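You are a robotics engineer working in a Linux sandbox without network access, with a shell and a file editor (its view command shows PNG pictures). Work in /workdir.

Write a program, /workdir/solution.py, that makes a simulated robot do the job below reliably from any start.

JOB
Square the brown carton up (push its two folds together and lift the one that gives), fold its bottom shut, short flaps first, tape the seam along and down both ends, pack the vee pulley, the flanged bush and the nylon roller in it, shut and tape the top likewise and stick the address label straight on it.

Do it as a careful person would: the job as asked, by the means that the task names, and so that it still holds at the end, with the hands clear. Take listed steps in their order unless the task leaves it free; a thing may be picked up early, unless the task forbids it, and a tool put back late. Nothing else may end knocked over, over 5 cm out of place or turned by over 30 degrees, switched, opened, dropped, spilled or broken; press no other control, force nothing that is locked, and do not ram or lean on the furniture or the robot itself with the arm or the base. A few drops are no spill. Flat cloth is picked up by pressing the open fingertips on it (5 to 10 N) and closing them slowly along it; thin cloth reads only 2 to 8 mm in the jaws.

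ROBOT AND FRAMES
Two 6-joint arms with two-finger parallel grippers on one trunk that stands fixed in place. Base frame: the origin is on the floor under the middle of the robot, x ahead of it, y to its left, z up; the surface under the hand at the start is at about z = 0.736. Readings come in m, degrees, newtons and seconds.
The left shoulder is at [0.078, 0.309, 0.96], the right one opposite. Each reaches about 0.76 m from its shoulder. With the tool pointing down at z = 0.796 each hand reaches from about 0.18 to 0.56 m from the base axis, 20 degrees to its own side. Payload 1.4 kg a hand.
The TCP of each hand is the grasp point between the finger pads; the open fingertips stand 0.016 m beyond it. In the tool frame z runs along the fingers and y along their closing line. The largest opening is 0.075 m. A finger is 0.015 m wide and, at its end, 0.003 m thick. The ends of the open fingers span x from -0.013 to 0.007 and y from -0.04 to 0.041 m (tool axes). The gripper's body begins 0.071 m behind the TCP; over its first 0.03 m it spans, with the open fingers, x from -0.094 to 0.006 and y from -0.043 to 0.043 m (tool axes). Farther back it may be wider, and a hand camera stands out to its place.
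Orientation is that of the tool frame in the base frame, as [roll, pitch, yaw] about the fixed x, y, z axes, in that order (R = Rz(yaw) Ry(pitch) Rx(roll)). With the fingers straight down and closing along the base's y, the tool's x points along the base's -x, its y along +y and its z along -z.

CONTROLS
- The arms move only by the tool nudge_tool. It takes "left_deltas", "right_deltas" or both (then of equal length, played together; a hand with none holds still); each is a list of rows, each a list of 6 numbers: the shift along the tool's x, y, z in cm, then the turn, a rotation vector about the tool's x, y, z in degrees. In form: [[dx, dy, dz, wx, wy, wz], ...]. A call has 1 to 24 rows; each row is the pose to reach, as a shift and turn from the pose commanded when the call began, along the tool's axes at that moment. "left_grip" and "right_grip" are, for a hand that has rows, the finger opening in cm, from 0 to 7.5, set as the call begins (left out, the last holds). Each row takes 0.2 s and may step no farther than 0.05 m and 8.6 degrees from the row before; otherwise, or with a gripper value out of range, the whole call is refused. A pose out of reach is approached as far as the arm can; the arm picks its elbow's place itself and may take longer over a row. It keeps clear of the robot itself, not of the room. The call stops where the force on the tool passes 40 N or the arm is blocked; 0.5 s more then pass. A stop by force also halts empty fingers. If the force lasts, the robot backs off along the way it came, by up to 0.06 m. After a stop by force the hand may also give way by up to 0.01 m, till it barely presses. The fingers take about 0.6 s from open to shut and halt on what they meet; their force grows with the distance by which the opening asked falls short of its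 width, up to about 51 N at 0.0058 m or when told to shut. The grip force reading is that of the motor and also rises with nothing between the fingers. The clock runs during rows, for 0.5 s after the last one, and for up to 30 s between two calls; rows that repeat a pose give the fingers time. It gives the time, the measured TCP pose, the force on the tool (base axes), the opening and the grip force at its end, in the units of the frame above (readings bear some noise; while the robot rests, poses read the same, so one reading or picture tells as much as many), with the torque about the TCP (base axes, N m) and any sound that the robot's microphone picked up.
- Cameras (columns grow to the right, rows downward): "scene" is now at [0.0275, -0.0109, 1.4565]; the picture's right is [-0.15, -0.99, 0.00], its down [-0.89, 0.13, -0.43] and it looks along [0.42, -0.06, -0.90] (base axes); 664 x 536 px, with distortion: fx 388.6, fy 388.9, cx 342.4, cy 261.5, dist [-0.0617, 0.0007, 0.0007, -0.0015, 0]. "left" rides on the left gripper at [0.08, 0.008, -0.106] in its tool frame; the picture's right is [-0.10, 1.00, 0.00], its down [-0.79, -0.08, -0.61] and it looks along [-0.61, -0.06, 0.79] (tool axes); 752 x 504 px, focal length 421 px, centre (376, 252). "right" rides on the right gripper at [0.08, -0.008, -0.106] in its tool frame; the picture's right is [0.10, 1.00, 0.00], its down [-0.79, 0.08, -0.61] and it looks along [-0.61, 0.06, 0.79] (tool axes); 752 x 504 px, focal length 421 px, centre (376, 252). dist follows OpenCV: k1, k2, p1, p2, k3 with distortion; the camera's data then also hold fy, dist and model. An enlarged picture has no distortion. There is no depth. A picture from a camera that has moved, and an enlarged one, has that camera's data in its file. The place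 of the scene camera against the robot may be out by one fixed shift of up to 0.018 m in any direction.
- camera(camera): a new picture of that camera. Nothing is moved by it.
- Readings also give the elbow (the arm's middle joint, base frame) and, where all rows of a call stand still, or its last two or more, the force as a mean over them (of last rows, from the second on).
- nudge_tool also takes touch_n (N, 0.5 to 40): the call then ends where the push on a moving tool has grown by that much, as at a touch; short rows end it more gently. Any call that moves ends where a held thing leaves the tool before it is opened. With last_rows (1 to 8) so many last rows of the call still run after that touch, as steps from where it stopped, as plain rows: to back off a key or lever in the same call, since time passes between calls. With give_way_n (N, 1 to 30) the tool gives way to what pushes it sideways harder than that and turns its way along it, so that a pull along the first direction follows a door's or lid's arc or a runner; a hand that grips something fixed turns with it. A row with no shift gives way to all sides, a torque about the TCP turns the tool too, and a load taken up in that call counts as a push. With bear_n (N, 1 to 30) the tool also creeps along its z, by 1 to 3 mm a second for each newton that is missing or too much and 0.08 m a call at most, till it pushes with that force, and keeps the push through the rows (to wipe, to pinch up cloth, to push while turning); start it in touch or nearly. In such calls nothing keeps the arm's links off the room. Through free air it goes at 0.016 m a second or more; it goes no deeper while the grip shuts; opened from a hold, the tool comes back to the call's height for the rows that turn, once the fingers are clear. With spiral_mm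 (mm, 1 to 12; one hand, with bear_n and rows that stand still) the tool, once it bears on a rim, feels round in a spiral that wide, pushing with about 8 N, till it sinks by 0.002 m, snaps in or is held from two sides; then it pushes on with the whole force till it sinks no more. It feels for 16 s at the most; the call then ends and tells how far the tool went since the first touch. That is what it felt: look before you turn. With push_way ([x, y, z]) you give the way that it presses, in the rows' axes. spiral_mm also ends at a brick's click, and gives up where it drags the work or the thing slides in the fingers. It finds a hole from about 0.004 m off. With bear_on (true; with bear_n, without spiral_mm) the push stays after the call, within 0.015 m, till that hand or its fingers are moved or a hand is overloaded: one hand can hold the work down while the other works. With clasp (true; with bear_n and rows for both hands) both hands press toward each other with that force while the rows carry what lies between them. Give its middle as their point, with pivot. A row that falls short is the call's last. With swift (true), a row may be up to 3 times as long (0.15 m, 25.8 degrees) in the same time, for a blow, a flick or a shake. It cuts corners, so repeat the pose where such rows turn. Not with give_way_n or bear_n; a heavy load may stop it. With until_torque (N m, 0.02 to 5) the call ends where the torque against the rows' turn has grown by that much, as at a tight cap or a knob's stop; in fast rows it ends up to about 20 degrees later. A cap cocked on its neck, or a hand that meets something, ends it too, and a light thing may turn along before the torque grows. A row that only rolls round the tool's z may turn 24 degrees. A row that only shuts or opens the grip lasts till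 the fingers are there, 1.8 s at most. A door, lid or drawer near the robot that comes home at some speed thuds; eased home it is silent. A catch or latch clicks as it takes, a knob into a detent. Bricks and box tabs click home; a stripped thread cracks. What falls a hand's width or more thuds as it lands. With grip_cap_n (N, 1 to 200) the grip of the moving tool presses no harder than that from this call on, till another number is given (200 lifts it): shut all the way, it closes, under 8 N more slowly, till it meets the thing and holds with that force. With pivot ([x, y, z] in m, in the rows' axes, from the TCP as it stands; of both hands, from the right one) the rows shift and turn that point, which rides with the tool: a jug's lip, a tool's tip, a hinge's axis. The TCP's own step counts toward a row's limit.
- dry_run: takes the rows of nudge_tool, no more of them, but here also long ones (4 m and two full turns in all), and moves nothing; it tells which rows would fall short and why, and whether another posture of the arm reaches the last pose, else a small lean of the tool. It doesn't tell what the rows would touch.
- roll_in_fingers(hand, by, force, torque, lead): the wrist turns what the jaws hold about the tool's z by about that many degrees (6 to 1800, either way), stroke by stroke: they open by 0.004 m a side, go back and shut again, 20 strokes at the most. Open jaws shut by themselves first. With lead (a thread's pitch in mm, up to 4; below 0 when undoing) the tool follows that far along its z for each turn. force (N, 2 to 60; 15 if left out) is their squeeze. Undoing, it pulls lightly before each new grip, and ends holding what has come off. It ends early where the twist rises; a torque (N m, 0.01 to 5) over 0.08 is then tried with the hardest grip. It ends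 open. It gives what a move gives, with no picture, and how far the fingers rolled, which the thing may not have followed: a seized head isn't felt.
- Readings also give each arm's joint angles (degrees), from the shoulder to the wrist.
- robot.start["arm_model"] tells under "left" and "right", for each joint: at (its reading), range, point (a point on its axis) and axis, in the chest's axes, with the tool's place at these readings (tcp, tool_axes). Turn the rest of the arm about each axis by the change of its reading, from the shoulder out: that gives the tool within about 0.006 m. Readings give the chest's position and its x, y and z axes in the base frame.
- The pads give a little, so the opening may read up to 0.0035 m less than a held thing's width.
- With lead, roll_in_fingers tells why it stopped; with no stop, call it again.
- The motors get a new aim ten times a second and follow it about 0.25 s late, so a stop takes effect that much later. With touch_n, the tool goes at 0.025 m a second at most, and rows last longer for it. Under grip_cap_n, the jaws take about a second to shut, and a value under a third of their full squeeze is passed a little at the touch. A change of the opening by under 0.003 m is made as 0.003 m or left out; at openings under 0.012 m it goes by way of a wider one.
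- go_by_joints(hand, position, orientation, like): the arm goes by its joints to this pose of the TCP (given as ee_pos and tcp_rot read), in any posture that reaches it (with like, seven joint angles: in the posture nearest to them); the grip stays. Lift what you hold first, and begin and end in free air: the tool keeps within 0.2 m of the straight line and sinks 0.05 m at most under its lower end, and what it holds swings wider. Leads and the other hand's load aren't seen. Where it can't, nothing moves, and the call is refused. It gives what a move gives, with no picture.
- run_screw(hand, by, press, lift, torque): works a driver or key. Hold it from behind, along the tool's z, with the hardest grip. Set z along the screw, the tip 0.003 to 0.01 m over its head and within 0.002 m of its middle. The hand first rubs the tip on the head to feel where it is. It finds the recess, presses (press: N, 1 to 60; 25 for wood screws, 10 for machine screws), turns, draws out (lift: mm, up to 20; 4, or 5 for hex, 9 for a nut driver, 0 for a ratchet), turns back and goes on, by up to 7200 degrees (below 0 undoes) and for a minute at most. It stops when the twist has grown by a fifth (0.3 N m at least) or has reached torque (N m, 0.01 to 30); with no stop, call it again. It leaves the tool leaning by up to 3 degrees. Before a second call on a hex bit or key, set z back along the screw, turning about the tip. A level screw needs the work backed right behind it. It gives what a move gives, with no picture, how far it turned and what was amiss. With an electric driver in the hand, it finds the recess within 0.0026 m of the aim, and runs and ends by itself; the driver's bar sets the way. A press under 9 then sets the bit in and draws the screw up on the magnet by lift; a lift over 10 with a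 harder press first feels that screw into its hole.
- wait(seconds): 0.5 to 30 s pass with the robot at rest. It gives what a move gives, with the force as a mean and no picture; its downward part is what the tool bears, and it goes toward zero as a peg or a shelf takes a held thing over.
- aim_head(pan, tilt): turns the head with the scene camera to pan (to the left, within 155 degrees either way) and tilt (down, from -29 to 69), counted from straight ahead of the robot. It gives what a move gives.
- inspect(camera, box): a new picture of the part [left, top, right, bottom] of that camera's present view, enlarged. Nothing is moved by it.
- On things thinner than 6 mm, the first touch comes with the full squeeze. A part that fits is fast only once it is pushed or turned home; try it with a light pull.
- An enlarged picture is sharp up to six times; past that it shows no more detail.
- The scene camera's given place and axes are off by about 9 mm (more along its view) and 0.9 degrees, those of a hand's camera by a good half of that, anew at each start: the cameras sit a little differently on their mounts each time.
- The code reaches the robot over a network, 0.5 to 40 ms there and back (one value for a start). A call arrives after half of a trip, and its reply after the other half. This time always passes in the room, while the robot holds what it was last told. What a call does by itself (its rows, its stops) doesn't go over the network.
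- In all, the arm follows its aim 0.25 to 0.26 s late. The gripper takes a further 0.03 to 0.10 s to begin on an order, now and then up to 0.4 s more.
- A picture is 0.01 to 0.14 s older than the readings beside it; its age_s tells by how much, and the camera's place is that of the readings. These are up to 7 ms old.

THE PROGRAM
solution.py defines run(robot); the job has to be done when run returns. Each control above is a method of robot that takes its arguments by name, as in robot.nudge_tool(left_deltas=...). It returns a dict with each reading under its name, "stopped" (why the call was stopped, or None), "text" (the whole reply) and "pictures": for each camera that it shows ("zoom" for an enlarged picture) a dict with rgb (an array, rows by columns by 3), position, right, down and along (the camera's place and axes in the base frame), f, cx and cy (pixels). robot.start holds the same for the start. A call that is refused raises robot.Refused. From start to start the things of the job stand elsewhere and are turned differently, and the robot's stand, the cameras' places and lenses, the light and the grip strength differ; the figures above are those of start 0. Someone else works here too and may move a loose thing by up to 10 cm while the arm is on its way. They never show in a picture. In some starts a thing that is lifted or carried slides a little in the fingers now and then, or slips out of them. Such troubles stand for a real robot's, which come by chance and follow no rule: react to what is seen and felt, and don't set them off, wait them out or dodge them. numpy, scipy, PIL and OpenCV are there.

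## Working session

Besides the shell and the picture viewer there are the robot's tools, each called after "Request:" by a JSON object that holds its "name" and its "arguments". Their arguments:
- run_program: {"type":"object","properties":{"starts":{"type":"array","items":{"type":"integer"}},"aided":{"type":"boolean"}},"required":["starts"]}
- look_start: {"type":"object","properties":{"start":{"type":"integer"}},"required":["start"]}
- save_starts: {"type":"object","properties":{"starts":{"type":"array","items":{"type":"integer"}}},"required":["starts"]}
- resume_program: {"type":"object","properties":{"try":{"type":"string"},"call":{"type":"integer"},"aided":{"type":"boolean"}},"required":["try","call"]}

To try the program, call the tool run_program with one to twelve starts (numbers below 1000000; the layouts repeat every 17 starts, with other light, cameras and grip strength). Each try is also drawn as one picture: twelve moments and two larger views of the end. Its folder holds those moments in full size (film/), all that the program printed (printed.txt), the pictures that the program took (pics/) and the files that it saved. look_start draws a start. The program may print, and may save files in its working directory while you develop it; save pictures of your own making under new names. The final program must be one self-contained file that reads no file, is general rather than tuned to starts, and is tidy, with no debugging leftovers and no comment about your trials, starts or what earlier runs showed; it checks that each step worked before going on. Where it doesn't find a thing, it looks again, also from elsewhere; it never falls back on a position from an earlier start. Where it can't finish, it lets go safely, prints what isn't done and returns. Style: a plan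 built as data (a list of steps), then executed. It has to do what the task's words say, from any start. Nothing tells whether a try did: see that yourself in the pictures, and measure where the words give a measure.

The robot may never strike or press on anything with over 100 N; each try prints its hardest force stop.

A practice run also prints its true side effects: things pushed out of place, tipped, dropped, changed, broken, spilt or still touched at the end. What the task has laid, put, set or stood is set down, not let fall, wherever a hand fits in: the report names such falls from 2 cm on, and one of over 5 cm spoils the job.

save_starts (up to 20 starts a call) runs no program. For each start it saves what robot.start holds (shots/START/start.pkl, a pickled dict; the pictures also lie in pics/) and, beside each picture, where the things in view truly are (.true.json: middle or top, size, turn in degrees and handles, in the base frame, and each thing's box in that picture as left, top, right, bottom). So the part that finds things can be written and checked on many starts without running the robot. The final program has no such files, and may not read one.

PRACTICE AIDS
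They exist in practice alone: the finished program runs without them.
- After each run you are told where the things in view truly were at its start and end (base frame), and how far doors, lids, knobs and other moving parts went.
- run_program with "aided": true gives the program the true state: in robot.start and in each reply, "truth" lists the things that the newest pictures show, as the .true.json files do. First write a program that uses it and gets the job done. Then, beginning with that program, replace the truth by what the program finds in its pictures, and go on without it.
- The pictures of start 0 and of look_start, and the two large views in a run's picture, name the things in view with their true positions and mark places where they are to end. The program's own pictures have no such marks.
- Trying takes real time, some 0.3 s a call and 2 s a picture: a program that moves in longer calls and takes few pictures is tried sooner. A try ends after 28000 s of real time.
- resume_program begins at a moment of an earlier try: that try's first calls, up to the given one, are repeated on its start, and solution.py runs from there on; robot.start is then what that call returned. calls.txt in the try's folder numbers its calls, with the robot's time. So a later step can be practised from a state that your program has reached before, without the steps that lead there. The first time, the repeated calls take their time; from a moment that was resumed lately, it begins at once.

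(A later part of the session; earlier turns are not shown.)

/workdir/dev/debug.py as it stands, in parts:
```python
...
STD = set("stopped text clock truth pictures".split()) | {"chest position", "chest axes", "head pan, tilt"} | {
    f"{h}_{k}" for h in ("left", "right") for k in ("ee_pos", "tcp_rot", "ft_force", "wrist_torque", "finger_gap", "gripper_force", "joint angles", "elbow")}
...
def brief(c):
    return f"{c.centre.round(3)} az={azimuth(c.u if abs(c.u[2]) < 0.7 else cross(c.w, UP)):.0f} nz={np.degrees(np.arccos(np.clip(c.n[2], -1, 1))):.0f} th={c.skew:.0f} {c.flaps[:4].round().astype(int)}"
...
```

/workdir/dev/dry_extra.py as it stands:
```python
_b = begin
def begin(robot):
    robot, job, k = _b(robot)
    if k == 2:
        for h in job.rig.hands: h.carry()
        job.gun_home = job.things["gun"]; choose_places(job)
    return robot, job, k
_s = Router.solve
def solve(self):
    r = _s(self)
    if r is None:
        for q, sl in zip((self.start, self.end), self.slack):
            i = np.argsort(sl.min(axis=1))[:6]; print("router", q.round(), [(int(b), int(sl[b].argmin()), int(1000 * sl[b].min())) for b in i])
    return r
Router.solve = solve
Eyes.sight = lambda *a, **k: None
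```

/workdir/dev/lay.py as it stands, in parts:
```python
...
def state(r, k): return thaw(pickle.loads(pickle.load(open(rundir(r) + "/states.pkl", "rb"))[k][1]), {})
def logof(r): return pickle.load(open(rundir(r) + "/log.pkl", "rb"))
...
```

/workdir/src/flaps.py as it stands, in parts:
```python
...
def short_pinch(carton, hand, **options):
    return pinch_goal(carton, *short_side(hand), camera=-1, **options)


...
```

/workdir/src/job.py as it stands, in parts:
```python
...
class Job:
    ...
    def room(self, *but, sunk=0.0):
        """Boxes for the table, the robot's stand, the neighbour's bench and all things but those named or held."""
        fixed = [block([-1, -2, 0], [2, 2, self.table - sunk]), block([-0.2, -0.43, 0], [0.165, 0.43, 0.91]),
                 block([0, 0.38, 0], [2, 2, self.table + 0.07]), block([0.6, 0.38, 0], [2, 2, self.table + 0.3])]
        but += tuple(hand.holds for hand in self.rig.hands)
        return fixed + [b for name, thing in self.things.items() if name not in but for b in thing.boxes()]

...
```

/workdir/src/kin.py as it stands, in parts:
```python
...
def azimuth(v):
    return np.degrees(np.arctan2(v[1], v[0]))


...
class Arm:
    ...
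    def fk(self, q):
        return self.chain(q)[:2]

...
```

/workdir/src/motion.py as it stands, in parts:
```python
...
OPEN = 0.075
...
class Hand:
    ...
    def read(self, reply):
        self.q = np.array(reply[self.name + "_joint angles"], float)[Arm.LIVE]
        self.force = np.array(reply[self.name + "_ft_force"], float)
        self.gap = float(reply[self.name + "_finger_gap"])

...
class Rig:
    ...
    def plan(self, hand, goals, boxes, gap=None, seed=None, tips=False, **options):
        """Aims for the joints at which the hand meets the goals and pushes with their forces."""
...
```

```bash
cd /workdir && cat dev/build.py dev/sum.sh dev/ed.py dev/lay.py; ls dev; cat dev/debug.py 2>/dev/null | head -90
```

```text
#!/usr/bin/env python3
"""build.py [final] [RUN_START:STEP] [NAME=VALUE ...] [+extra]  -> solution.py"""
import sys, pickle, glob, re, os
ORDER = "kin motion cam eyes things job survey flat flaps tape turn pack label plan".split()
def source(final=False):
    src = "\n\n".join(open(f"/workdir/src/{f}.py").read() for f in ORDER if os.path.exists(f"/workdir/src/{f}.py"))
    if final:
        return "".join(l.replace("  #F", "") for l in src.splitlines(True) if not l.rstrip().endswith("#D"))
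    src = "".join(l for l in src.splitlines(True) if not l.rstrip().endswith("#F"))
    return src + "\n\n" + open("/workdir/dev/debug.py").read()
if __name__ == "__main__":
    src = source("final" in sys.argv)
    for a in sys.argv[1:]:
        if "=" in a: src += a + "\n"
        elif a[0] == "+": src += open(f"/workdir/dev/{a[1:]}.py").read()
        elif ":" in a:
            r, k = a.split(":"); n, _, s = r.partition("_")
            run = sorted(glob.glob(f"/workdir/runs/{int(n):03d}_start{s or '*'}"))[0]
            call, state = pickle.load(open(run + "/states.pkl", "rb"))[int(k)]
            src += f'RESUME = {k}, {call}, "{state.hex()}"\n'
            print("resume", os.path.basename(run), "call", call)
    open("/workdir/solution.py", "w").write(src)
    exec(compile(src, "solution.py", "exec"), {})
#!/bin/bash
# sum.sh FIRST [LAST]: failures and last step of runs
for n in $(seq $1 ${2:-$1}); do for d in /workdir/runs/$(printf %03d $n)_start*; do echo "## $(basename $d): $(grep '==' $d/say.txt | tail -1)"
awk '/==/{s=$3} /FAILED/ || (/ ! / && !/heard.: .(rip|snap)/){print " #" s " " $0}' $d/say.txt | cut -c1-${W:-170} | head -${N:-8}; done; done
def rep(f, *pairs):
    p = f if "/" in f else f"/workdir/src/{f}.py"; s = open(p).read()
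    for a, b in zip(pairs[::2], pairs[1::2]):
        assert s.count(a) == 1, (f, s.count(a), a)
        s = s.replace(a, b)
    open(p, "w").write(s)
def cut(f, start, end, new):
    p = f"/workdir/src/{f}.py"; s = open(p).read(); a = s.index(start); b = s.index(end, a) if end else len(s)
    open(p, "w").write(s[:a] + new + s[b:])
import sys, json, glob, pickle
sys.path.insert(0, "/workdir/dev")
import build
exec(compile(build.source(), "src", "exec"))
def layout(s):
    T = {}
    for f in sorted(glob.glob(f"/workdir/shots/{s}/**/*.true.json", recursive=True)):
        d = json.load(open(f)); d = d if isinstance(d, list) else d.get("things", d)
        T.update({t["name"]: t for t in d})
    return T
import os
from PIL import Image
os.path.exists("/workdir/my/a.png") and os.remove("/workdir/my/a.png")
def rundir(r):
    n, _, s = str(r).partition("_")
    return sorted(glob.glob(f"/workdir/runs/{int(n):03d}_start{s or '*'}"))[0]
def state(r, k): return thaw(pickle.loads(pickle.load(open(rundir(r) + "/states.pkl", "rb"))[k][1]), {})
def logof(r): return pickle.load(open(rundir(r) + "/log.pkl", "rb"))
def pic(r, n):
    f = glob.glob(rundir(r) + f"/p{n:04d}_*.png")[0]
    d = json.load(open(f[:-3] + "json")); d["rgb"] = np.array(Image.open(f).convert("RGB")); return d
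def save(im, name="a"): Image.fromarray(im).save(f"/workdir/my/{name}.png")
class Replay:
    """Serves one saved picture and the readings before it."""
    Refused = Exception
    def __init__(self, r, n):
        self.r = [x for k, _, _, x in logof(r) if k == n - 1][0]; self.start = self.r; self.p = pic(r, n); self.t = [x for k, _, _, x in logof(r) if k == n][0]
    def wait(self, **k): return self.r
    def camera(self, camera, **k): return {**self.t, "pictures": {camera: self.p, "zoom": self.p}}
    inspect = camera
def replay(job, r, n):
    global DRY, LOUD
    DRY = LOUD = True; job.robot = job.rig.robot = job.eyes.robot = Spy(Replay(r, n), n - 2); return job
aid.py
build.py
cam.py
debug.py
devtools.py
dry.py
dry_extra.py
ed.py
fake.py
flaps.py
grain.py
gun.py
kin.py
lay.py
mk.py
model.py
motion.py
off.py
old
pack.py
say.sh
sum.sh
t_open.py
t_place.py
t_tips.py
tile.py
turnover.py
x6.py
import pickle, json, time, sys
np.set_printoptions(precision=3, suppress=True, linewidth=170)
STD = set("stopped text clock truth pictures".split()) | {"chest position", "chest axes", "head pan, tilt"} | {
    f"{h}_{k}" for h in ("left", "right") for k in ("ee_pos", "tcp_rot", "ft_force", "wrist_torque", "finger_gap", "gripper_force", "joint angles", "elbow")}
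LOG = []
def say(*a):
    LOG.append(f"{SPY.n if SPY else 0} " + " ".join(str(x) for x in a))
    if globals().get("LOUD"): print(LOG[-1])
SPY = None
class Spy:
    def __init__(self, robot, base=0):
        global SPY
        SPY = self
        self._r, self.log, self.Refused, self.n = robot, [], robot.Refused, base
        self.start = dict(robot.start); self.truth, self.fresh, self.states, self.clock = {}, {}, {}, 0
        self._take(self.start)
    def _take(self, r):
        self.clock = r.get("clock", self.clock)
        if r.get("truth"):
            self.fresh = {t["name"]: t for t in r["truth"]}; self.truth.update(self.fresh)
    def __getattr__(self, name):
        if name.startswith("__"): raise AttributeError(name)
        def call(**kw):
            self.n += 1
            r = getattr(self._r, name)(**kw)
            self._take(r)
            for cam, pic in r.get("pictures", {}).items():
                if name in ("camera", "inspect") and not globals().get("DRY"):
                    stem = f"p{self.n:04d}_{kw['camera'][0]}{'z' if cam == 'zoom' else ''}"
                    cv2.imwrite(stem + ".png", np.asarray(pic["rgb"])[..., ::-1], [cv2.IMWRITE_PNG_COMPRESSION, 1])
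                    json.dump({k: np.asarray(v).tolist() for k, v in pic.items() if k != "rgb"}, open(stem + ".json", "w"))
            self.log.append((self.n, name, kw, {k: v for k, v in r.items() if k not in ("pictures", "text")}))
            extra = {k: v for k, v in r.items() if k not in STD and "joints allow" not in k and "stops so" not in k and "mean force" not in k and "stopped in" not in k}
            if name not in ("inspect", "camera") and (extra or r["stopped"]):
                say(f"! {name} stopped={str(r['stopped'])[:90]} {extra}"[:260])
            return r
        return call
    def save(self):
        pickle.dump(self.log, open("log.pkl", "wb")); pickle.dump(self.states, open("states.pkl", "wb")); open("say.txt", "w").write("\n".join(LOG) + "\n")

def freeze(o, memo):
    if isinstance(o, Spy): return ("@robot",)
    if isinstance(o, dict): return ("@dict", [(freeze(k, memo), freeze(v, memo)) for k, v in o.items()])
    if isinstance(o, (list, tuple, set)): return ("@" + type(o).__name__, [freeze(v, memo) for v in o])
    if type(o).__name__ in globals() and hasattr(o, "__dict__"):
        if id(o) in memo: return ("@ref", id(o))
        memo.add(id(o)); d = dict(o.__dict__)
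        if "rgb" in d: d["rgb"] = d["rgb"].shape
        return ("@obj", id(o), type(o).__name__, freeze(d, memo))
    return ("@raw", o)
def thaw(f, memo):
    k = f[0]
    if k == "@robot": return SPY
    if k == "@dict": return {thaw(a, memo): thaw(b, memo) for a, b in f[1]}
    if k in ("@list", "@tuple", "@set"): return {"@list": list, "@tuple": tuple, "@set": set}[k](thaw(v, memo) for v in f[1])
    if k == "@ref": return memo[f[1]]
    if k == "@obj":
        o = memo[f[1]] = globals()[f[2]].__new__(globals()[f[2]]); o.__dict__.update(thaw(f[3], memo))
        if "rgb" in o.__dict__: o.rgb = np.zeros(o.rgb, np.uint8)
        return o
    return f[1]
def step_note(job, index, what):
    SPY.states[index] = (SPY.n, pickle.dumps(freeze(job, set()))); say(f"== {index} {what} t={SPY.clock:.0f}"); SPY.save()
    return index == globals().get("UNTIL")
def begin(robot):
    if "RESUME" not in globals():
        robot = Spy(robot); return robot, Job(robot), 0
    robot = Spy(robot, RESUME[1]); job = thaw(pickle.loads(bytes.fromhex(RESUME[2])), {})
    if not globals().get("DRY"): job.rig.note(robot.start)
    for k, v in globals().get("FRESH", {}).items(): job.__dict__.setdefault(k, v)
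    return robot, job, RESUME[0]
def fail_note(job, trouble):
    import traceback
    if not globals().get("DRY") and "carton" in job.things: st(job, "at failure"); job.eyes.look(job.carton.centre, 0.9)
    say("FAILED", trouble, "<-", " ".join(f.name for f in traceback.extract_tb(trouble.__traceback__)[1:])); SPY.save()
_run = run
def run(robot):
    try:
        _run(robot)
        if not globals().get("DRY"): SPY.camera(camera="scene"); robot.aim_head(pan=-150, tilt=-20)
    finally: SPY.save()

def true_carton(like):
    T = {n[13:]: t for n, t in SPY.fresh.items() if n.startswith("brown carton")}
    old = {n[13:]: t for n, t in SPY.truth.items() if n.startswith("brown carton")}
    th = [t["now"] if "back" not in n else 180 - t["now"] for n, t in list(T.items()) + list(old.items()) if "wall" in n]
    if not th: return None
    th = th[0]; model, names, P = Carton(np.zeros(3), np.eye(3), th), ["front", "right", "back", "left"], []
    for n, t in T.items():
        w = (n or "front wall").split()
```

```bash
cd /workdir && sed -n 90,200p dev/debug.py; cat dev/dry.py; cat src/tape.py src/label.py
```

```text
        w = (n or "front wall").split()
        if w[-1] == "wall": P.append((model.wall(names.index(w[0]))[0], t["centre"]))
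        if w[-1] == "flap": P.append((model.flap(names.index(w[0]) + 4 * (w[1] == "top"))[0], t["pivot"]))
        if n == "inside": P.append((model.wall(0)[0] + [0, 0.0765, 0.042], t["top"]))
    if len(P) < 3 or np.linalg.svd(np.diff([p[0] for p in P], axis=0))[1][1] < 0.02: return None
    A, B = (np.array(x) for x in zip(*P))
    axes = Rot.align_vectors(B - B.mean(0), A - A.mean(0))[0].as_matrix(); centre = B.mean(0) - axes @ A.mean(0)
    sides = ["front", "right", "back", "left"]; ends = ["bottom", "top"]
    if axes[:, 2] @ like.n < 0:
        axes = axes * [1, -1, -1]; th = 180 - th; sides = ["back", "right", "front", "left"]; ends = ends[::-1]
    if axes[:, 0] @ like.u < 0:
        axes = axes * [-1, -1, 1]; sides = sides[2:] + sides[:2]
    return Carton(centre, axes, th, [old.get(f"{s} {e} flap", {"now": 0})["now"] for e in ends for s in sides])
def brief(c):
    return f"{c.centre.round(3)} az={azimuth(c.u if abs(c.u[2]) < 0.7 else cross(c.w, UP)):.0f} nz={np.degrees(np.arccos(np.clip(c.n[2], -1, 1))):.0f} th={c.skew:.0f} {c.flaps[:4].round().astype(int)}"
def mm(v): return (1000 * np.asarray(v)).round().astype(int)
def st(job, tag, pic=False, size=0.5):
    c = true_carton(job.carton); L, R = job.rig.hands
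    lag = lambda h: mm(job.carton.axes.T @ (h.arm.fk(h.aim)[0] - h.arm.fk(h.q)[0]))
    say(tag, c and brief(c), f"gaps {L.gap*1000:.0f} {R.gap*1000:.0f} lag", lag(L), lag(R))
    if pic and globals().get("PICS"):
        job.eyes.picture(pic) if isinstance(pic, str) else job.eyes.look((c or job.carton).centre + 0.03 * UP, size)
TRUE_NAMES = {"gun": "red tape gun", "label": "address label"}
def fit_note(job, name, fit, thing, agreement, shown):
    s = f"see {name} a={agreement:.2f} s={shown:.2f} "
    if name == "carton":
        c = true_carton(thing); s += brief(thing)
        if c: s += f" err {mm(thing.centre - c.centre)} {np.degrees(rotvec(thing.axes @ c.axes.T))[2]:.1f} th {thing.skew - c.skew:.0f} fl {(thing.flaps - c.flaps)[:4].round().astype(int)}"
    else:
        t = SPY.fresh.get(TRUE_NAMES.get(name, name)); s += f"{thing.foot.round(3)} {azimuth(thing.axes[:, 0]):.0f}"
        if t: s += f" err {mm((thing.at([0.0965 * (name == 'leaflet'), 0, 0]) - t['centre'])[:2])} {wrap(azimuth(thing.axes[:, 0]) - t['yaw'], 90) * (name not in PARTS):.1f}"
    say(s)
    if fit and not globals().get("DRY"):
        for i, (view, like, unlike) in enumerate(fit.evidence):
            im = view.rgb.copy(); m = view.outline(thing.hulls()) > 0
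            im[(like == 0) & (unlike == 0), 2] = 160; im[(like > 0) & ~grown(like, -1)] = 0, 255, 0; im[m & ~grown(m, -1)] = 255, 0, 0
            cv2.imwrite(f"p{SPY.n:04d}_fit{i}.jpg", im[..., ::-1])
def plan_note(hand, planner, Q, miss, depth):
    off = max([np.degrees(np.arccos(np.clip(hand.arm.fk(q)[1] @ a @ b, -1, 1))) for q, g in zip(Q, planner.goals) for a, b, _ in g.along] + [0])
    if miss > 0.003 or depth > -0.003 or off > 12:
        f = sys._getframe(2)
        while f.f_code.co_name.startswith("<"): f = f.f_back
        say(f"plan {hand.name} in {f.f_code.co_name}: miss {1000*miss:.0f} depth {1000*depth:.0f} off {off:.0f}")
def calib_note(eyes, x, r, ties):
    t = SPY.truth.get("address label")
    say("calib ties", len(ties), "med", np.median(np.abs(r)).round(2), "tips", r[67:75].round(1), "max", np.abs(x).max().round(1), "table err", t and mm(0.74 + 0.007 * x[6] - t["centre"][2] + 0.075))
def gun_note(job, tag, camera, pic=False):
    g, R, c = SPY.fresh.get("red tape gun") or SPY.fresh.get("tape gun"), job.rig.right, job.carton
    t = true_carton(c); s = f"gun {tag} gap {R.gap*1000:.1f} roller {mm(c.axes.T @ (R.place(in_hand(Gun.ROLLER)) - c.rim))}"
    if g and t: s += f" true-FK {mm(t.axes.T @ (g['centre'] - t.centre) - c.axes.T @ (R.place(in_hand(0.029 * UP, camera)) - c.centre))} {brief(t)}"
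    if g: p, M = R.arm.fk(R.q); s += f" slip {mm((g['centre'] - p) @ M - in_hand(0.029 * UP, camera))}"
    say(s)
    if pic: job.eyes.picture("right")
def part_note(job, name):
    t, c = SPY.fresh.get(name), true_carton(job.carton)
    if t: say(name, t["centre"], "tilt", t["tilt"], c and mm(c.axes.T @ (t["centre"] - c.centre)))
#!/usr/bin/env python3
"""dry.py RUN_START:STEP ... : kinematic stand-in from that step on"""
exec(open("/workdir/dev/lay.py").read())
DRY = True
os.makedirs("/tmp/dry", exist_ok=True); os.chdir("/tmp/dry")
D0 = pickle.load(open("/workdir/shots/6/start.pkl", "rb")); JOBS = []
class Fake:
    class Refused(Exception): pass
    start = {k: v for k, v in D0.items() if k != "truth"}; t = 0; close = 1
    def __getattr__(self, name):
        def call(**kw):
            job = JOBS[-1]; rig = job.rig; o = {k: v for k, v in self.start.items() if k in STD}; o.update(stopped=None, pictures={})
            if name == "nudge_tool": self.t += 0.5 + 0.2 * max(len(kw.get(h + "_deltas", [])) for h in ("left", "right"))
            if name == "wait": self.t += kw["seconds"]
            o["clock"] = self.t; rig.sounds.append("snap rip"); fr = [f.function for f in __import__("inspect").stack(0)]
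            for h in rig.hands:
                if h.opening > 0: h.fake = h.opening
                elif h.name + "_grip" in kw:
                    near = min((np.linalg.norm(h.place() - t.foot), t.width) for t in [t for t in job.things.values() if isinstance(t, Part)] + [PARTS["vee pulley"]])
                    h.fake = 0.022 if "take_gun" in fr else near[1] if "pick" in fr else 0.002
                o[h.name + "_joint angles"] = np.insert(h.aim, 2, 0); o[h.name + "_finger_gap"] = getattr(h, "fake", OPEN)
            d = rig.between(rig.left.aim, rig.right.aim)
            if d < 0.025: say("ARMS CLOSE", mm(d), fr[3:6])
            return o
        return call
def begin(robot):
    robot = Spy(robot); JOBS.append(state(*ARG)); return robot, JOBS[-1], ARG[1]
Job.see_carton = lambda self, *g, **k: self.carton
Job.see_gun = lambda self, *a, **k: self.things["gun"]
Job.see_label = lambda self, *a, **k: self.things["label"]
Job.see_part = lambda self, name, *a, **k: self.things[name]
find_flat_carton = lambda job: job.carton
st = gun_note = part_note = lambda *a, **k: None
if os.path.exists("/workdir/dev/dry_extra.py"): exec(open("/workdir/dev/dry_extra.py").read())
for a in [a for a in sys.argv[1:] if ":" in a]:
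    ARG = a.split(":")[0], int(a.split(":")[1]); LOG.clear(); t = time.time(); f = Fake(); run(f)
    print(a, f"sim {f.t:.0f} cpu {time.time() - t:.0f}", " | ".join(l.split(" ", 1)[1] if "==" not in l else "#" + l.split()[2] for l in LOG if "gap 0" not in l and "facing" not in l))
# ---------------------------------------------------------------- the tape gun

# The roller's way over the carton. Each entry: along the seam and above the rim (m), how far the surface
# there faces from up toward the far end and how far the gun leans (degrees), push and pull (N).
TAPE_ON = [(0.135, -0.04, 90, -15, 0, 0), (0.105, -0.05, 90, -15, 0, 0), (0.105, -0.05, 90, -15, 5, 2), (0.105, -0.002, 90, -15, 4, 2.5),
           (0.105, 0.012, 90, -15, 1.5, 2.5), (0.1, 0.002, 0, -15, 0, 1), (0.095, 0, 0, -15, 6, 1), (0.07, 0, 0, -10, 7, 2), (0.05, 0, 0, -12, 7, 2)]
TAPE_OFF = [(0, 0, 0, 5, 7, 1.5), (-0.05, 0, 0, 25, 6, 1.5), (-0.095, 0, 0, 40, 5, 1.5), (-0.125, 0, 0, 45, 2, 1.5),
            (-0.12, -0.015, -90, 48, 0, 1.5), (-0.105, -0.015, -90, 50, 4, 1.5), (-0.105, -0.05, -90, 52, 4, 1.5)]
TAPE_CUT = [(-0.105, -0.05, -90, pitch, 4, 1) for pitch in (46, 42, 38, 34, 28, 20)]

# The tool's axes in those of the gun: for turning it on the table, and for taping.
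TO_TURN, TO_TAPE = frame([sin(30), 0, -cos(30)], -EX), frame(-UP, EX)


def in_hand(point, hold=TO_TAPE):
    return (point - Gun.GRIP) @ hold


def handle_goal(gun, hold, height):
    return Goal(gun.at(Gun.GRIP) + height * UP, oriented(gun.axes @ hold, 1.0), local=TCP)


def take_gun(job, hold):
    rig, hand, gun = job.rig, job.rig.right, job.see_gun()
    way = rig.plan(hand, [handle_goal(gun, hold, height) for height in (0.08, 0.04, 0.0)], job.room("gun"), gap=OPEN)
    job.approach({hand: way}, OPEN)
    rig.follow({hand: way[1:]}, step=0.02)
    rig.grip(hand, 0, grip_cap_n=200)
    if abs(hand.gap - Gun.HANDLE) > 0.006:
        raise Failed("the fingers missed the gun's handle")
    hand.carry("gun", [(*in_hand(point, hold), radius) for point, radius in Gun.BALLS], Gun.WEIGHT, in_hand(Gun.MASS, hold))
    hand.lay_down = lambda: lay_gun(job, gun, hold)
    rig.follow({hand: rig.shifted(hand, 0.02 * UP)}, step=0.015)
    gun_note(job, "taken", hold)  #D


def lay_gun(job, gun, hold):
    rig, hand = job.rig, job.rig.right
    if hand.place()[2] > job.table + 0.08:
        job.approach({hand: rig.plan(hand, [handle_goal(gun, hold, 0.08)], job.room())})
    rig.follow({hand: rig.plan(hand, [handle_goal(gun, hold, 0.02)], job.room(sunk=0.03), seed=hand.q)}, step=0.02, swing=6)
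    hand.carry()
    way = rig.plan(hand, [handle_goal(gun, hold, height) for height in (0.0, 0.08)], job.room("gun"), seed=hand.q)
    rig.follow({hand: way[:1]}, step=0.01)
    gun_note(job, "laid", hold)  #D
    rig.grip(hand, OPEN)
    rig.follow({hand: way[1:]}, step=0.02)
    job.things["gun"] = gun


def ready_place(job):
    """Where the gun is to lie so that the wrist can take it for taping."""
    shoulder = job.rig.right.arm.point[0] * [1, 1, 0] + job.table * UP
    others = Obstacles(job.things["leaflet"].boxes() + [ball(job.upright.centre + 0.15 * (job.upright.u - UP), 0.12)])

    def place(bearing, reach):
        axes = turn(UP, bearing + 80)
        return Gun(shoulder + reach * heading(bearing) - axes @ (Gun.GRIP * [1, 1, 0]), axes)

    def cost(gun):
        points = gun.at([Gun.ROLL, Gun.ROLLER, Gun.GRIP])
        room = min(others.gaps(points).min() - 0.09, min(map(job.inset, points)) - 0.04, 0)
        return np.linalg.norm(gun.foot - job.gun_home.foot) - 5 * room

    return min((place(bearing, reach) for bearing in range(-60, -20, 3) for reach in np.arange(0.36, 0.47, 0.02)), key=cost)


def bring_gun(job, goal):
    def off():
        job.park()
        gun = job.see_gun()
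        return np.any(np.array(apart((gun.foot, gun.axes), (goal.foot, goal.axes))) > [0.025, 9])

    if off():
        take_gun(job, TO_TURN)
        lay_gun(job, goal, TO_TURN)
        if off():
            raise Failed("the gun does not lie as it should")


def ready_gun(job):
    bring_gun(job, ready_place(job))


def return_gun(job):
    bring_gun(job, job.gun_home)


def roller_goal(carton, along, height, facing, pitch, push, pull):
    normal, ahead = carton.axes @ [sin(facing), 0, cos(facing)], carton.axes @ [-cos(facing), 0, sin(facing)]
    tool = carton.axes @ frame(EY, [sin(pitch), 0, -cos(pitch)])
    point = carton.rim + carton.axes @ [along, 0, height] + (Gun.ROLLER_RADIUS + Carton.BOARD / 2) * normal
    return Goal(point, [(EZ, tool[:, 2], 1.5), (EX, tool[:, 0], 0.5)], local=in_hand(Gun.ROLLER), force=pull * ahead - push * normal)


def hold_aside(job, way):
    """Move the left hand from the seam to a corner of the carton, out of the gun's way."""
    rig, (left, right), carton = job.rig, job.rig.hands, job.carton
    goals = [fingertip(carton.rim + carton.axes @ [-0.06, 0.06, height], -carton.w, 45, -carton.u, -press * UP)
             for height, press in ((0.03, 0), (0.004, 0), (0.002, 13))]
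    aside = rig.plan(left, goals, job.room("carton") + [b for q in way for b in right.balls(q, 0.02)], gap=0)
    rig.follow({left: rig.shifted(left, 0.005 * UP, 0.03 * UP)}, step=0.015)
    rig.follow({left: aside[:1]}, grips={left: 0})
    rig.follow({left: aside[1:]}, step=0.012)


def run_gun(job):
    """Hold the long flaps shut and run the gun up the far end, along the seam and down the near end, then tip it to cut."""
    rig, (left, right) = job.rig, job.rig.hands
    ready_gun(job)
    hold_longs(job)
    carton = job.see_carton()
    take_gun(job, TO_TAPE)
    rig.follow({right: rig.shifted(right, 0.05 * UP, 0.13 * UP)}, step=0.02)
    goals = [roller_goal(carton, *stage) for stage in TAPE_ON + TAPE_OFF + TAPE_CUT]
    way = rig.plan(right, goals, job.room("carton"))
    job.approach({right: way})
    gun_note(job, "ready", TO_TAPE, True)  #D

    def roll(first, last):
        rig.follow({right: way[first:last], left: [left.pushing(held, -0.6 * g.force * [1, 1, 0]) for g in goals[first:last]]}, step=0.008, swing=3)
        gun_note(job, last, TO_TAPE)  #D

    held = left.aim
    roll(1, len(TAPE_ON))
    hold_aside(job, way[len(TAPE_ON):])
    held, rig.sounds = left.aim, []
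    roll(len(TAPE_ON), -len(TAPE_CUT))
    for stage in range(len(way))[-len(TAPE_CUT):]:
        if "snap" not in " ".join(rig.sounds):
            roll(stage, stage + 1)
    rig.follow({right: rig.shifted(right, -0.02 * carton.u, 0.1 * UP - 0.035 * carton.u), left: [held]}, step=0.015)
    rig.follow({left: rig.shifted(left, 0.005 * UP, 0.05 * UP + 0.03 * carton.w)}, step=0.015)
    job.park(left)
    lay_gun(job, ready_place(job), TO_TAPE)
    job.park()


def tape_seam(job):
    run_gun(job)
    carton = job.see_carton()
    job.show(job.rig.right, carton.centre + Carton.LONG / 2 * carton.u, carton.axes @ [0.1, -0.1, 0.1])
    job.eyes.sight(hand=job.rig.right)
    job.park()
# ---------------------------------------------------------------- the label


def edge_goal(edge, ahead, tilt, forward, height):
    """The fingers at the label's near edge, pointing along it and down by the tilt, one above the other."""
    return Goal(edge + forward * ahead + height * UP, oriented(frame(ahead * cos(tilt) - UP * sin(tilt), cross(UP, ahead)), 1.0), local=TCP)


def take_label(job):
    rig, left, label = job.rig, job.rig.left, job.see_label()
    edge = label.at([-Label.LENGTH / 2, 0, Label.HEIGHT])
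    stages = (-0.05, 0.015), (0, 0), (-0.01, 0.02), (-0.03, 0.05), (-0.05, 0.11)
    way = rig.plan(left, [edge_goal(edge, label.axes[:, 0], 15, *stage) for stage in stages], job.room("label"), gap=0.03)
    job.approach({left: way}, 0.03)
    rig.follow({left: way[1:2]}, step=0.01)
    rig.grip(left, 0, grip_cap_n=200)
    rig.follow({left: way[2:]}, step=0.007)
    down = left.arm.fk(left.q)[1].T @ -UP
    left.carry(None, [(*(0.04 * EZ + 0.005 * down), 0.03), (*(0.075 * EZ + 0.02 * down), 0.03)])
    st(job, "label taken", "left")  #D


def stick_label(job):
    """Lay the label along the seam on the middle of a long flap, and dab it down with the other hand."""
    rig, (left, right), carton = job.rig, job.rig.hands, job.see_carton(skew=False)
    middle = carton.rim + 0.035 * carton.w + Carton.BOARD / 2 * UP
    stages = (0, 0.11), (0.02, 0.06), (0.008, 0.035), (0.002, 0.012), (0.002, 0.018), (-0.03, 0.018), (-0.06, 0.06)
    way = rig.plan(left, [edge_goal(middle - Label.LENGTH / 2 * carton.u, carton.u, 30, *stage) for stage in stages], job.room("carton"), gap=0)
    spots = [(0.025, 0)] + [(along, across) for along in (0, -0.035, 0.035) for across in (-0.015, 0.015)]
    goals = [fingertip(middle + carton.axes @ [*spot, height], carton.w, 20, -carton.w, -press * UP, 0.4)
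             for spot in spots for height, press in ((0.03, 0), (0.002, 0), (0.002, 4), (0.002, 0), (0.03, 0))]
    dabs = rig.plan(right, goals, job.room("carton"), gap=0)
    take_label(job)
    job.approach({left: way})
    rig.follow({left: way[1:4]}, step=0.008)
    left.carry()
    st(job, "laid", True, 0.3)  #D
    job.approach({right: dabs}, 0)
    rig.follow({right: dabs[1:3]}, step=0.012)
    rig.follow({left: way[4:5]}, grips={left: 0.013}, rest=2)
    rig.follow({left: way[5:]}, step=0.007)
    job.park(left)
    rig.follow({right: dabs[3:]}, step=0.012)
    job.park()
    st(job, "stuck", True, 0.3)  #D
```

```bash
cd /workdir && grep -n "" runs/064_start2/say.txt | awk -F: '{ $1=""; print }' | sed -n '/== 15/,$p' | cut -c1-260 | head -50; cat runs/066*/say.txt | grep TRIAL | cut -c1-220; cat runs/065*/say.txt | grep TRIAL | cut -c1-220
```

```text
 412 == 15 pack the nylon roller t=804
 414 see nylon roller a=0.99 s=1.00 [0.325 0.202 0.742] 0 err [-3  0] 0.0
 418 see nylon roller a=0.96 s=1.00 [0.325 0.199 0.742] 0 err [-3 -3] 0.0
 420 gap 0.0433
 423 nylon roller [0.408, -0.045, 0.768] tilt 0 [-47   0 -24]
 424 nylon roller [0.408, -0.045, 0.765] tilt 0 [-47   0 -27]
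 428 see nylon roller a=0.99 s=1.00 [ 0.399 -0.048  0.749] 0 err [-9 -3] -0.0
 430 see carton a=0.95 s=0.99 [ 0.438 -0.074  0.791] az=-36 nz=0 th=92 [  1   0   1 -61] err [-9 -3 -1] -1.4 th -1 fl [ 1  0  1 -2]
 430 == 16 fold the top's short flaps t=831
 433 at failure [0.472 0.021 0.792] az=-16 nz=0 th=92 [  4   0   1 -59] gaps 57 0 lag [2 0 1] [38 -8 67]
 434 FAILED the fingers missed the flap <- fold_shorts pinch_shorts check_pinch
 437 at failure [0.469 0.053 0.792] az=-10 nz=0 th=92 [  1   0   1 -59] gaps 75 20 lag [-1 -2  2] [39  1 72]
 438 FAILED no free way for the arm <- back_off park travel
 448 at failure [0.47  0.053 0.792] az=-10 nz=0 th=92 [  1   0   1 -59] gaps 75 0 lag [ 0  1 -1] [38 -6 75]
 449 FAILED the fingers missed the flap <- fold_shorts pinch_shorts check_pinch
 452 at failure [0.469 0.053 0.792] az=-10 nz=0 th=92 [  1   0   1 -59] gaps 75 20 lag [-2  0  2] [41  1 72]
 453 FAILED no free way for the arm <- back_off park travel
 463 at failure [0.47  0.053 0.792] az=-10 nz=0 th=92 [  1   0   1 -59] gaps 75 0 lag [1 0 2] [39 -7 76]
 464 FAILED the fingers missed the flap <- fold_shorts pinch_shorts check_pinch
 467 at failure [0.469 0.053 0.792] az=-10 nz=0 th=92 [  1   0   1 -59] gaps 75 20 lag [-2 -2  3] [40  0 72]
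 468 FAILED no free way for the arm <- back_off park travel
156 TRIAL 30 -30 0 0 z0 [ 0 -1] errs [-1, -2, -1, -1, 0, -1, -1] rel -2.6 -7.3 d 363 push 26 [2.0, 2.0]
183 TRIAL 30 -30 0 3 z0 [ 0 -1] errs [-1, -1, 2, 2, 2, 1, 0] rel -2.2 -6.7 d 362 push 26 [2.0, 2.0]
210 TRIAL 30 -30 0 5 z0 [ 0 -1] errs [0, 1, 2, 1, 1, 0, -1] rel -2.0 -5.3 d 363 push 26 [2.0, 9.2]
232 TRIAL 30 -30 0 7 z0 [ 0 -1] errs [0, 0, 2, 2, 1, -1, -1] rel -2.2 -0.0 d 363 push 11 [2.1, 7.9]
259 TRIAL 20 -20 0 4 z0 [ 1 -2] errs [1, 2, 1, 1, 0, 0, -1] rel -3.0 -4.5 d 362 push 26 [2.0, 2.0]
282 TRIAL 20 -20 1 6 z0 [ 1 -1] errs [3, 0, 0, 0, 1, 0, 0] rel -1.7 -2.0 d 363 push 17 [2.0, 8.7]
308 TRIAL 37 -37 0 4 z0 [ 1 -1] errs [-1, -2, 0, 1, 2, 2, 3] rel -3.9 -5.8 d 363 push 26 [2.0, 2.0]
335 TRIAL 37 -37 0 6 z0 [ 1 -1] errs [0, -2, 1, 0, 2, 3, 2] rel -2.6 -4.2 d 364 push 26 [2.0, 7.7]
362 TRIAL 30 -30 2 5 z0 [ 1 -1] errs [-1, 3, 3, 0, 0, 0, 0] rel -1.0 -3.2 d 363 push 26 [2.0, 2.0]
153 TRIAL 30 0 lean 31 -2 [2.0, 2.0, 2.0, 2.0, 2.0] F -25.0 26.0 z 6 19 6 31
167 TRIAL 30 15 lean 31 14 [2.0, 2.0, 2.0, 2.0, 2.0] F -26.0 25.0 z 6 16 5 30
181 TRIAL 30 -20 lean 31 -23 [2.0, 2.0, 2.0, 2.0, 2.0] F -27.0 23.0 z 5 20 6 31
195 TRIAL 15 -8 lean 17 -10 [2.0, 2.0, 2.0, 2.0, 2.0] F -25.0 25.0 z 4 18 5 31
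208 TRIAL 15 0 lean 17 -2 [2.0, 2.0, 2.0, 2.0, 9.1] F -26.0 25.0 z 4 17 7 29
221 TRIAL 15 -20 lean 17 -23 [2.0, 2.0, 2.0, 2.0, 2.0] F -25.0 25.0 z 5 19 6 28
235 TRIAL 5 -8 lean 7 -10 [2.0, 2.0, 2.0, 2.0, 2.0] F -25.0 24.0 z 4 19 6 31
250 TRIAL 22 -8 lean 24 -10 [2.0, 2.0, 2.0, 2.0, 2.0] F -25.0 24.0 z 4 18 6 30
263 TRIAL 45 -8 lean 38 -10 [2.0, 2.0, 2.0, 2.0, 2.0] F -25.0 25.0 z 6 17 6 30
277 TRIAL 45 -35 lean 37 -37 [2.0, 2.0, 2.0, 2.0, 9.4] F -24.0 26.0 z 5 21 6 30
```

```bash
cd /workdir && ls runs/064_start2 | grep -E "p04(2|3)" ; cat > /tmp/a.py <<'E'
exec(open("/workdir/dev/lay.py").read())
for n, name, kw, r in logof("64_2"):
    if 430 <= n <= 437:
        print(n, name, len(kw.get("right_deltas", [])), kw.get("right_grip"), r["right_ee_pos"], r["right_tcp_rot"], r["right_ft_force"], r["right_joint angles"], r["stopped"])
job = state("64_2", 16)
print(brief(job.carton), brief(job.upright))
for k, t in job.things.items():
    if k != "carton": print(k, t.foot, azimuth(t.axes[:,0]))
E
python3 /tmp/a.py; python3 dev/tile.py 64_2 2 0.7 430 434
```

```text
p0428_sz.json
p0428_sz.png
p0430_fit0.jpg
p0430_sz.json
p0430_sz.png
p0434_sz.json
p0434_sz.png
p0438_sz.json
p0438_sz.png
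/workdir/runs/064_start2 2 (928, 375)Traceback (most recent call last):
  File "/tmp/a.py", line 4, in <module>
    print(n, name, len(kw.get("right_deltas", [])), kw.get("right_grip"), r["right_ee_pos"], r["right_tcp_rot"], r["right_ft_force"], r["right_joint angles"], r["stopped"])
                                                                          ~^^^^^^^^^^^^^^^^
KeyError: 'right_ee_pos'
```

View /workdir/my/a.png

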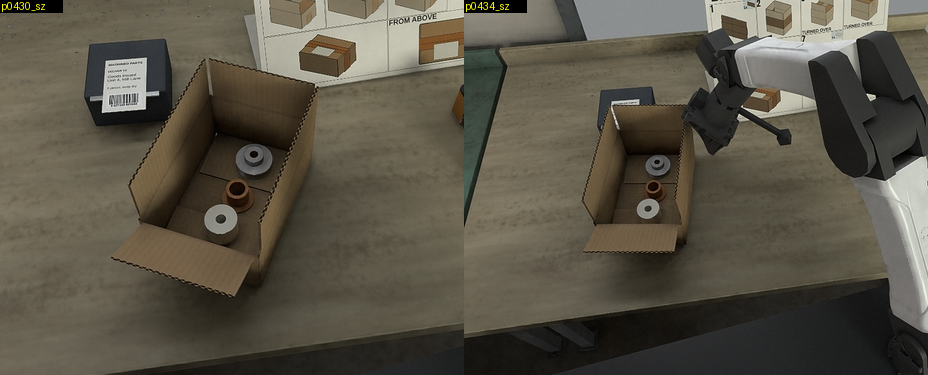

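```bash
cd /workdir && cat > /tmp/a.py <<'E'
exec(open("/workdir/dev/lay.py").read())
for n, name, kw, r in logof("64_2"):
    if 429 <= n <= 437 and name in ("nudge_tool", "wait"):
        print(n, name, len(kw.get("right_deltas", [])), kw.get("right_grip"), r["right_ee_pos"], r["right_tcp_rot"], r["right_ft_force"], r["right_joint angles"], r["stopped"], [k for k in r if k not in STD])
        print("   ", [(t["name"], t["centre"]) for t in r.get("truth", []) if t["name"] == "brown carton"])
job = state("64_2", 16)
print(brief(job.carton), brief(job.upright))
for k, t in job.things.items():
    if k != "carton": print(k, t.foot, azimuth(t.axes[:,0]))
LOUD=True
h = job.rig.right
w = job.rig.plan(h, [short_pinch(job.carton, h, back=back) for back in (0.06, 0.0)], job.room("carton"), gap=OPEN)
print(w, [h.stated.fk(q)[0] for q in w])
E
python3 /tmp/a.py
```

```text
429 wait 0 None [0.2478, -0.523, 0.9632] [-179.4, 23.1, 131.2] [-1.4, -0.1, 0.9] [-49.6, -7.4, 0.0, 115.8, 48.5, 90.3, -0.8] None ['left_mean force', 'right_mean force', 'stops so far']
    [('brown carton', [0.406, -0.137, 0.792])]
431 nudge_tool 17 None [0.4929, -0.1404, 0.881] [177.6, 27.5, -118.7] [-6.1, -1.9, -1.1] [16.3, 34.6, 0.0, 82.6, 44.4, 69.2, -42.2] None ["right joints allow a turn about the tool's z of", 'stops so far']
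    [('brown carton', [0.418, -0.083, 0.792])]
432 nudge_tool 5 None [0.5046, -0.1104, 0.8452] [177.7, 29.9, -118.4] [-0.9, -1.9, 6.2] [18.9, 39.7, 0.0, 83.3, 35.7, 68.4, -39.2] None ["right joints allow a turn about the tool's z of", 'stops so far']
    [('brown carton', [0.435, -0.061, 0.792])]
433 nudge_tool 1 0 [0.5015, -0.1071, 0.8372] [177.2, 29.7, -118.2] [-1.5, -0.5, 2.8] [19.3, 40.3, 0.0, 84.0, 34.7, 68.3, -39.1] None ['left_mean force', 'right_mean force', "right joints allow a turn about the tool's z of", 'stops so far']
    [('brown carton', [0.453, -0.054, 0.792])]
435 nudge_tool 6 None [0.4643, -0.0691, 0.7627] [167.5, 32.5, -121.3] [-0.4, -0.8, 4.8] [22.5, 47.0, 0.0, 92.5, 20.8, 61.1, -34.7] None ["left joints allow a turn about the tool's z of", "right joints allow a turn about the tool's z of", 'stops so far']
    [('brown carton', [0.462, -0.028, 0.792])]
436 nudge_tool 1 2.0 [0.4566, -0.0662, 0.765] [164.5, 32.4, -122.9] [0.7, -0.4, 4.7] [22.5, 46.8, 0.0, 92.5, 22.1, 59.1, -34.0] None ['left_mean force', 'right_mean force', "left joints allow a turn about the tool's z of", "right joints allow a turn about the tool's z of", 'stops so far']
    [('brown carton', [0.459, -0.023, 0.792])]
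437 nudge_tool 9 None [0.4237, -0.0733, 0.8116] [154.9, 32.7, -127.4] [-1.6, 0.3, -1.5] [20.7, 39.1, 0.0, 95.9, 30.9, 51.8, -34.4] None ["left joints allow a turn about the tool's z of", "right joints allow a turn about the tool's z of", 'stops so far']
    [('brown carton', [0.459, -0.023, 0.792])]
[ 0.438 -0.074  0.791] az=-36 nz=0 th=92 [  1   0   1 -61] [ 0.438 -0.078  0.865] az=-40 nz=0 th=90 [0 0 0 0]
leaflet [ 0.611 -0.369  0.742] -5.755347775960769
gun [ 0.371 -0.509  0.742] 38.0
label [0.637 0.043 0.742] -9.139959509816796
[[ 15.66   33.364  66.671  58.026  75.619 -43.883]
 [ 17.674  38.089  71.579  47.913  76.148 -41.965]] [array([ 0.517, -0.159,  0.96 ]), array([ 0.529, -0.139,  0.905])]
```

```bash
cd /workdir && cat > /tmp/a.py <<'E'
exec(open("/workdir/dev/lay.py").read())
last=None
for n, name, kw, r in logof("64_2"):
    if 340 <= n <= 431 and "right_joint angles" in r:
        q = np.array(r["right_joint angles"])
        if last is None or np.abs(q-last).max() > 0.5 or r["stopped"]:
            print(n, name, len(kw.get("left_deltas", [])), len(kw.get("right_deltas", [])), r["right_ee_pos"], q, str(r["stopped"])[:400])
        last = q
E
python3 /tmp/a.py; grep -n -i "command" runs/064_start2/calls.txt | head -3
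```

```text
340 nudge_tool 22 0 [0.5327, -0.1449, 0.909] [ 16.8  37.7   0.   71.4  47.8  76.  -41.7] None
345 nudge_tool 6 6 [0.5322, -0.1466, 1.0035] [ 16.6  39.6   0.   46.8  69.9  75.8 -41.9] None
346 nudge_tool 24 24 [0.2548, -0.5307, 1.0495] [-49.9  -9.9   0.  100.   59.9  89.8  -0.1] None
355 nudge_tool 11 0 [0.2552, -0.5303, 1.0492] [-49.8  -9.8   0.  100.   59.9  89.8  -0.2] stopped in row 11 (left hand): the force on the tool passed its limit at 40 N (the readings are from after the stop); the commanded pose is now the measured one
359 nudge_tool 11 11 [0.2489, -0.5211, 1.0835] [-49.6  -9.4   0.   91.4  68.6  89.8  -0.1] None
376 nudge_tool 12 12 [0.2476, -0.523, 0.9632] [-49.7  -7.4   0.  115.7  48.5  90.3  -0.8] None
431 nudge_tool 0 17 [0.4929, -0.1404, 0.881] [ 16.3  34.6   0.   82.6  44.4  69.2 -42.2] None
```

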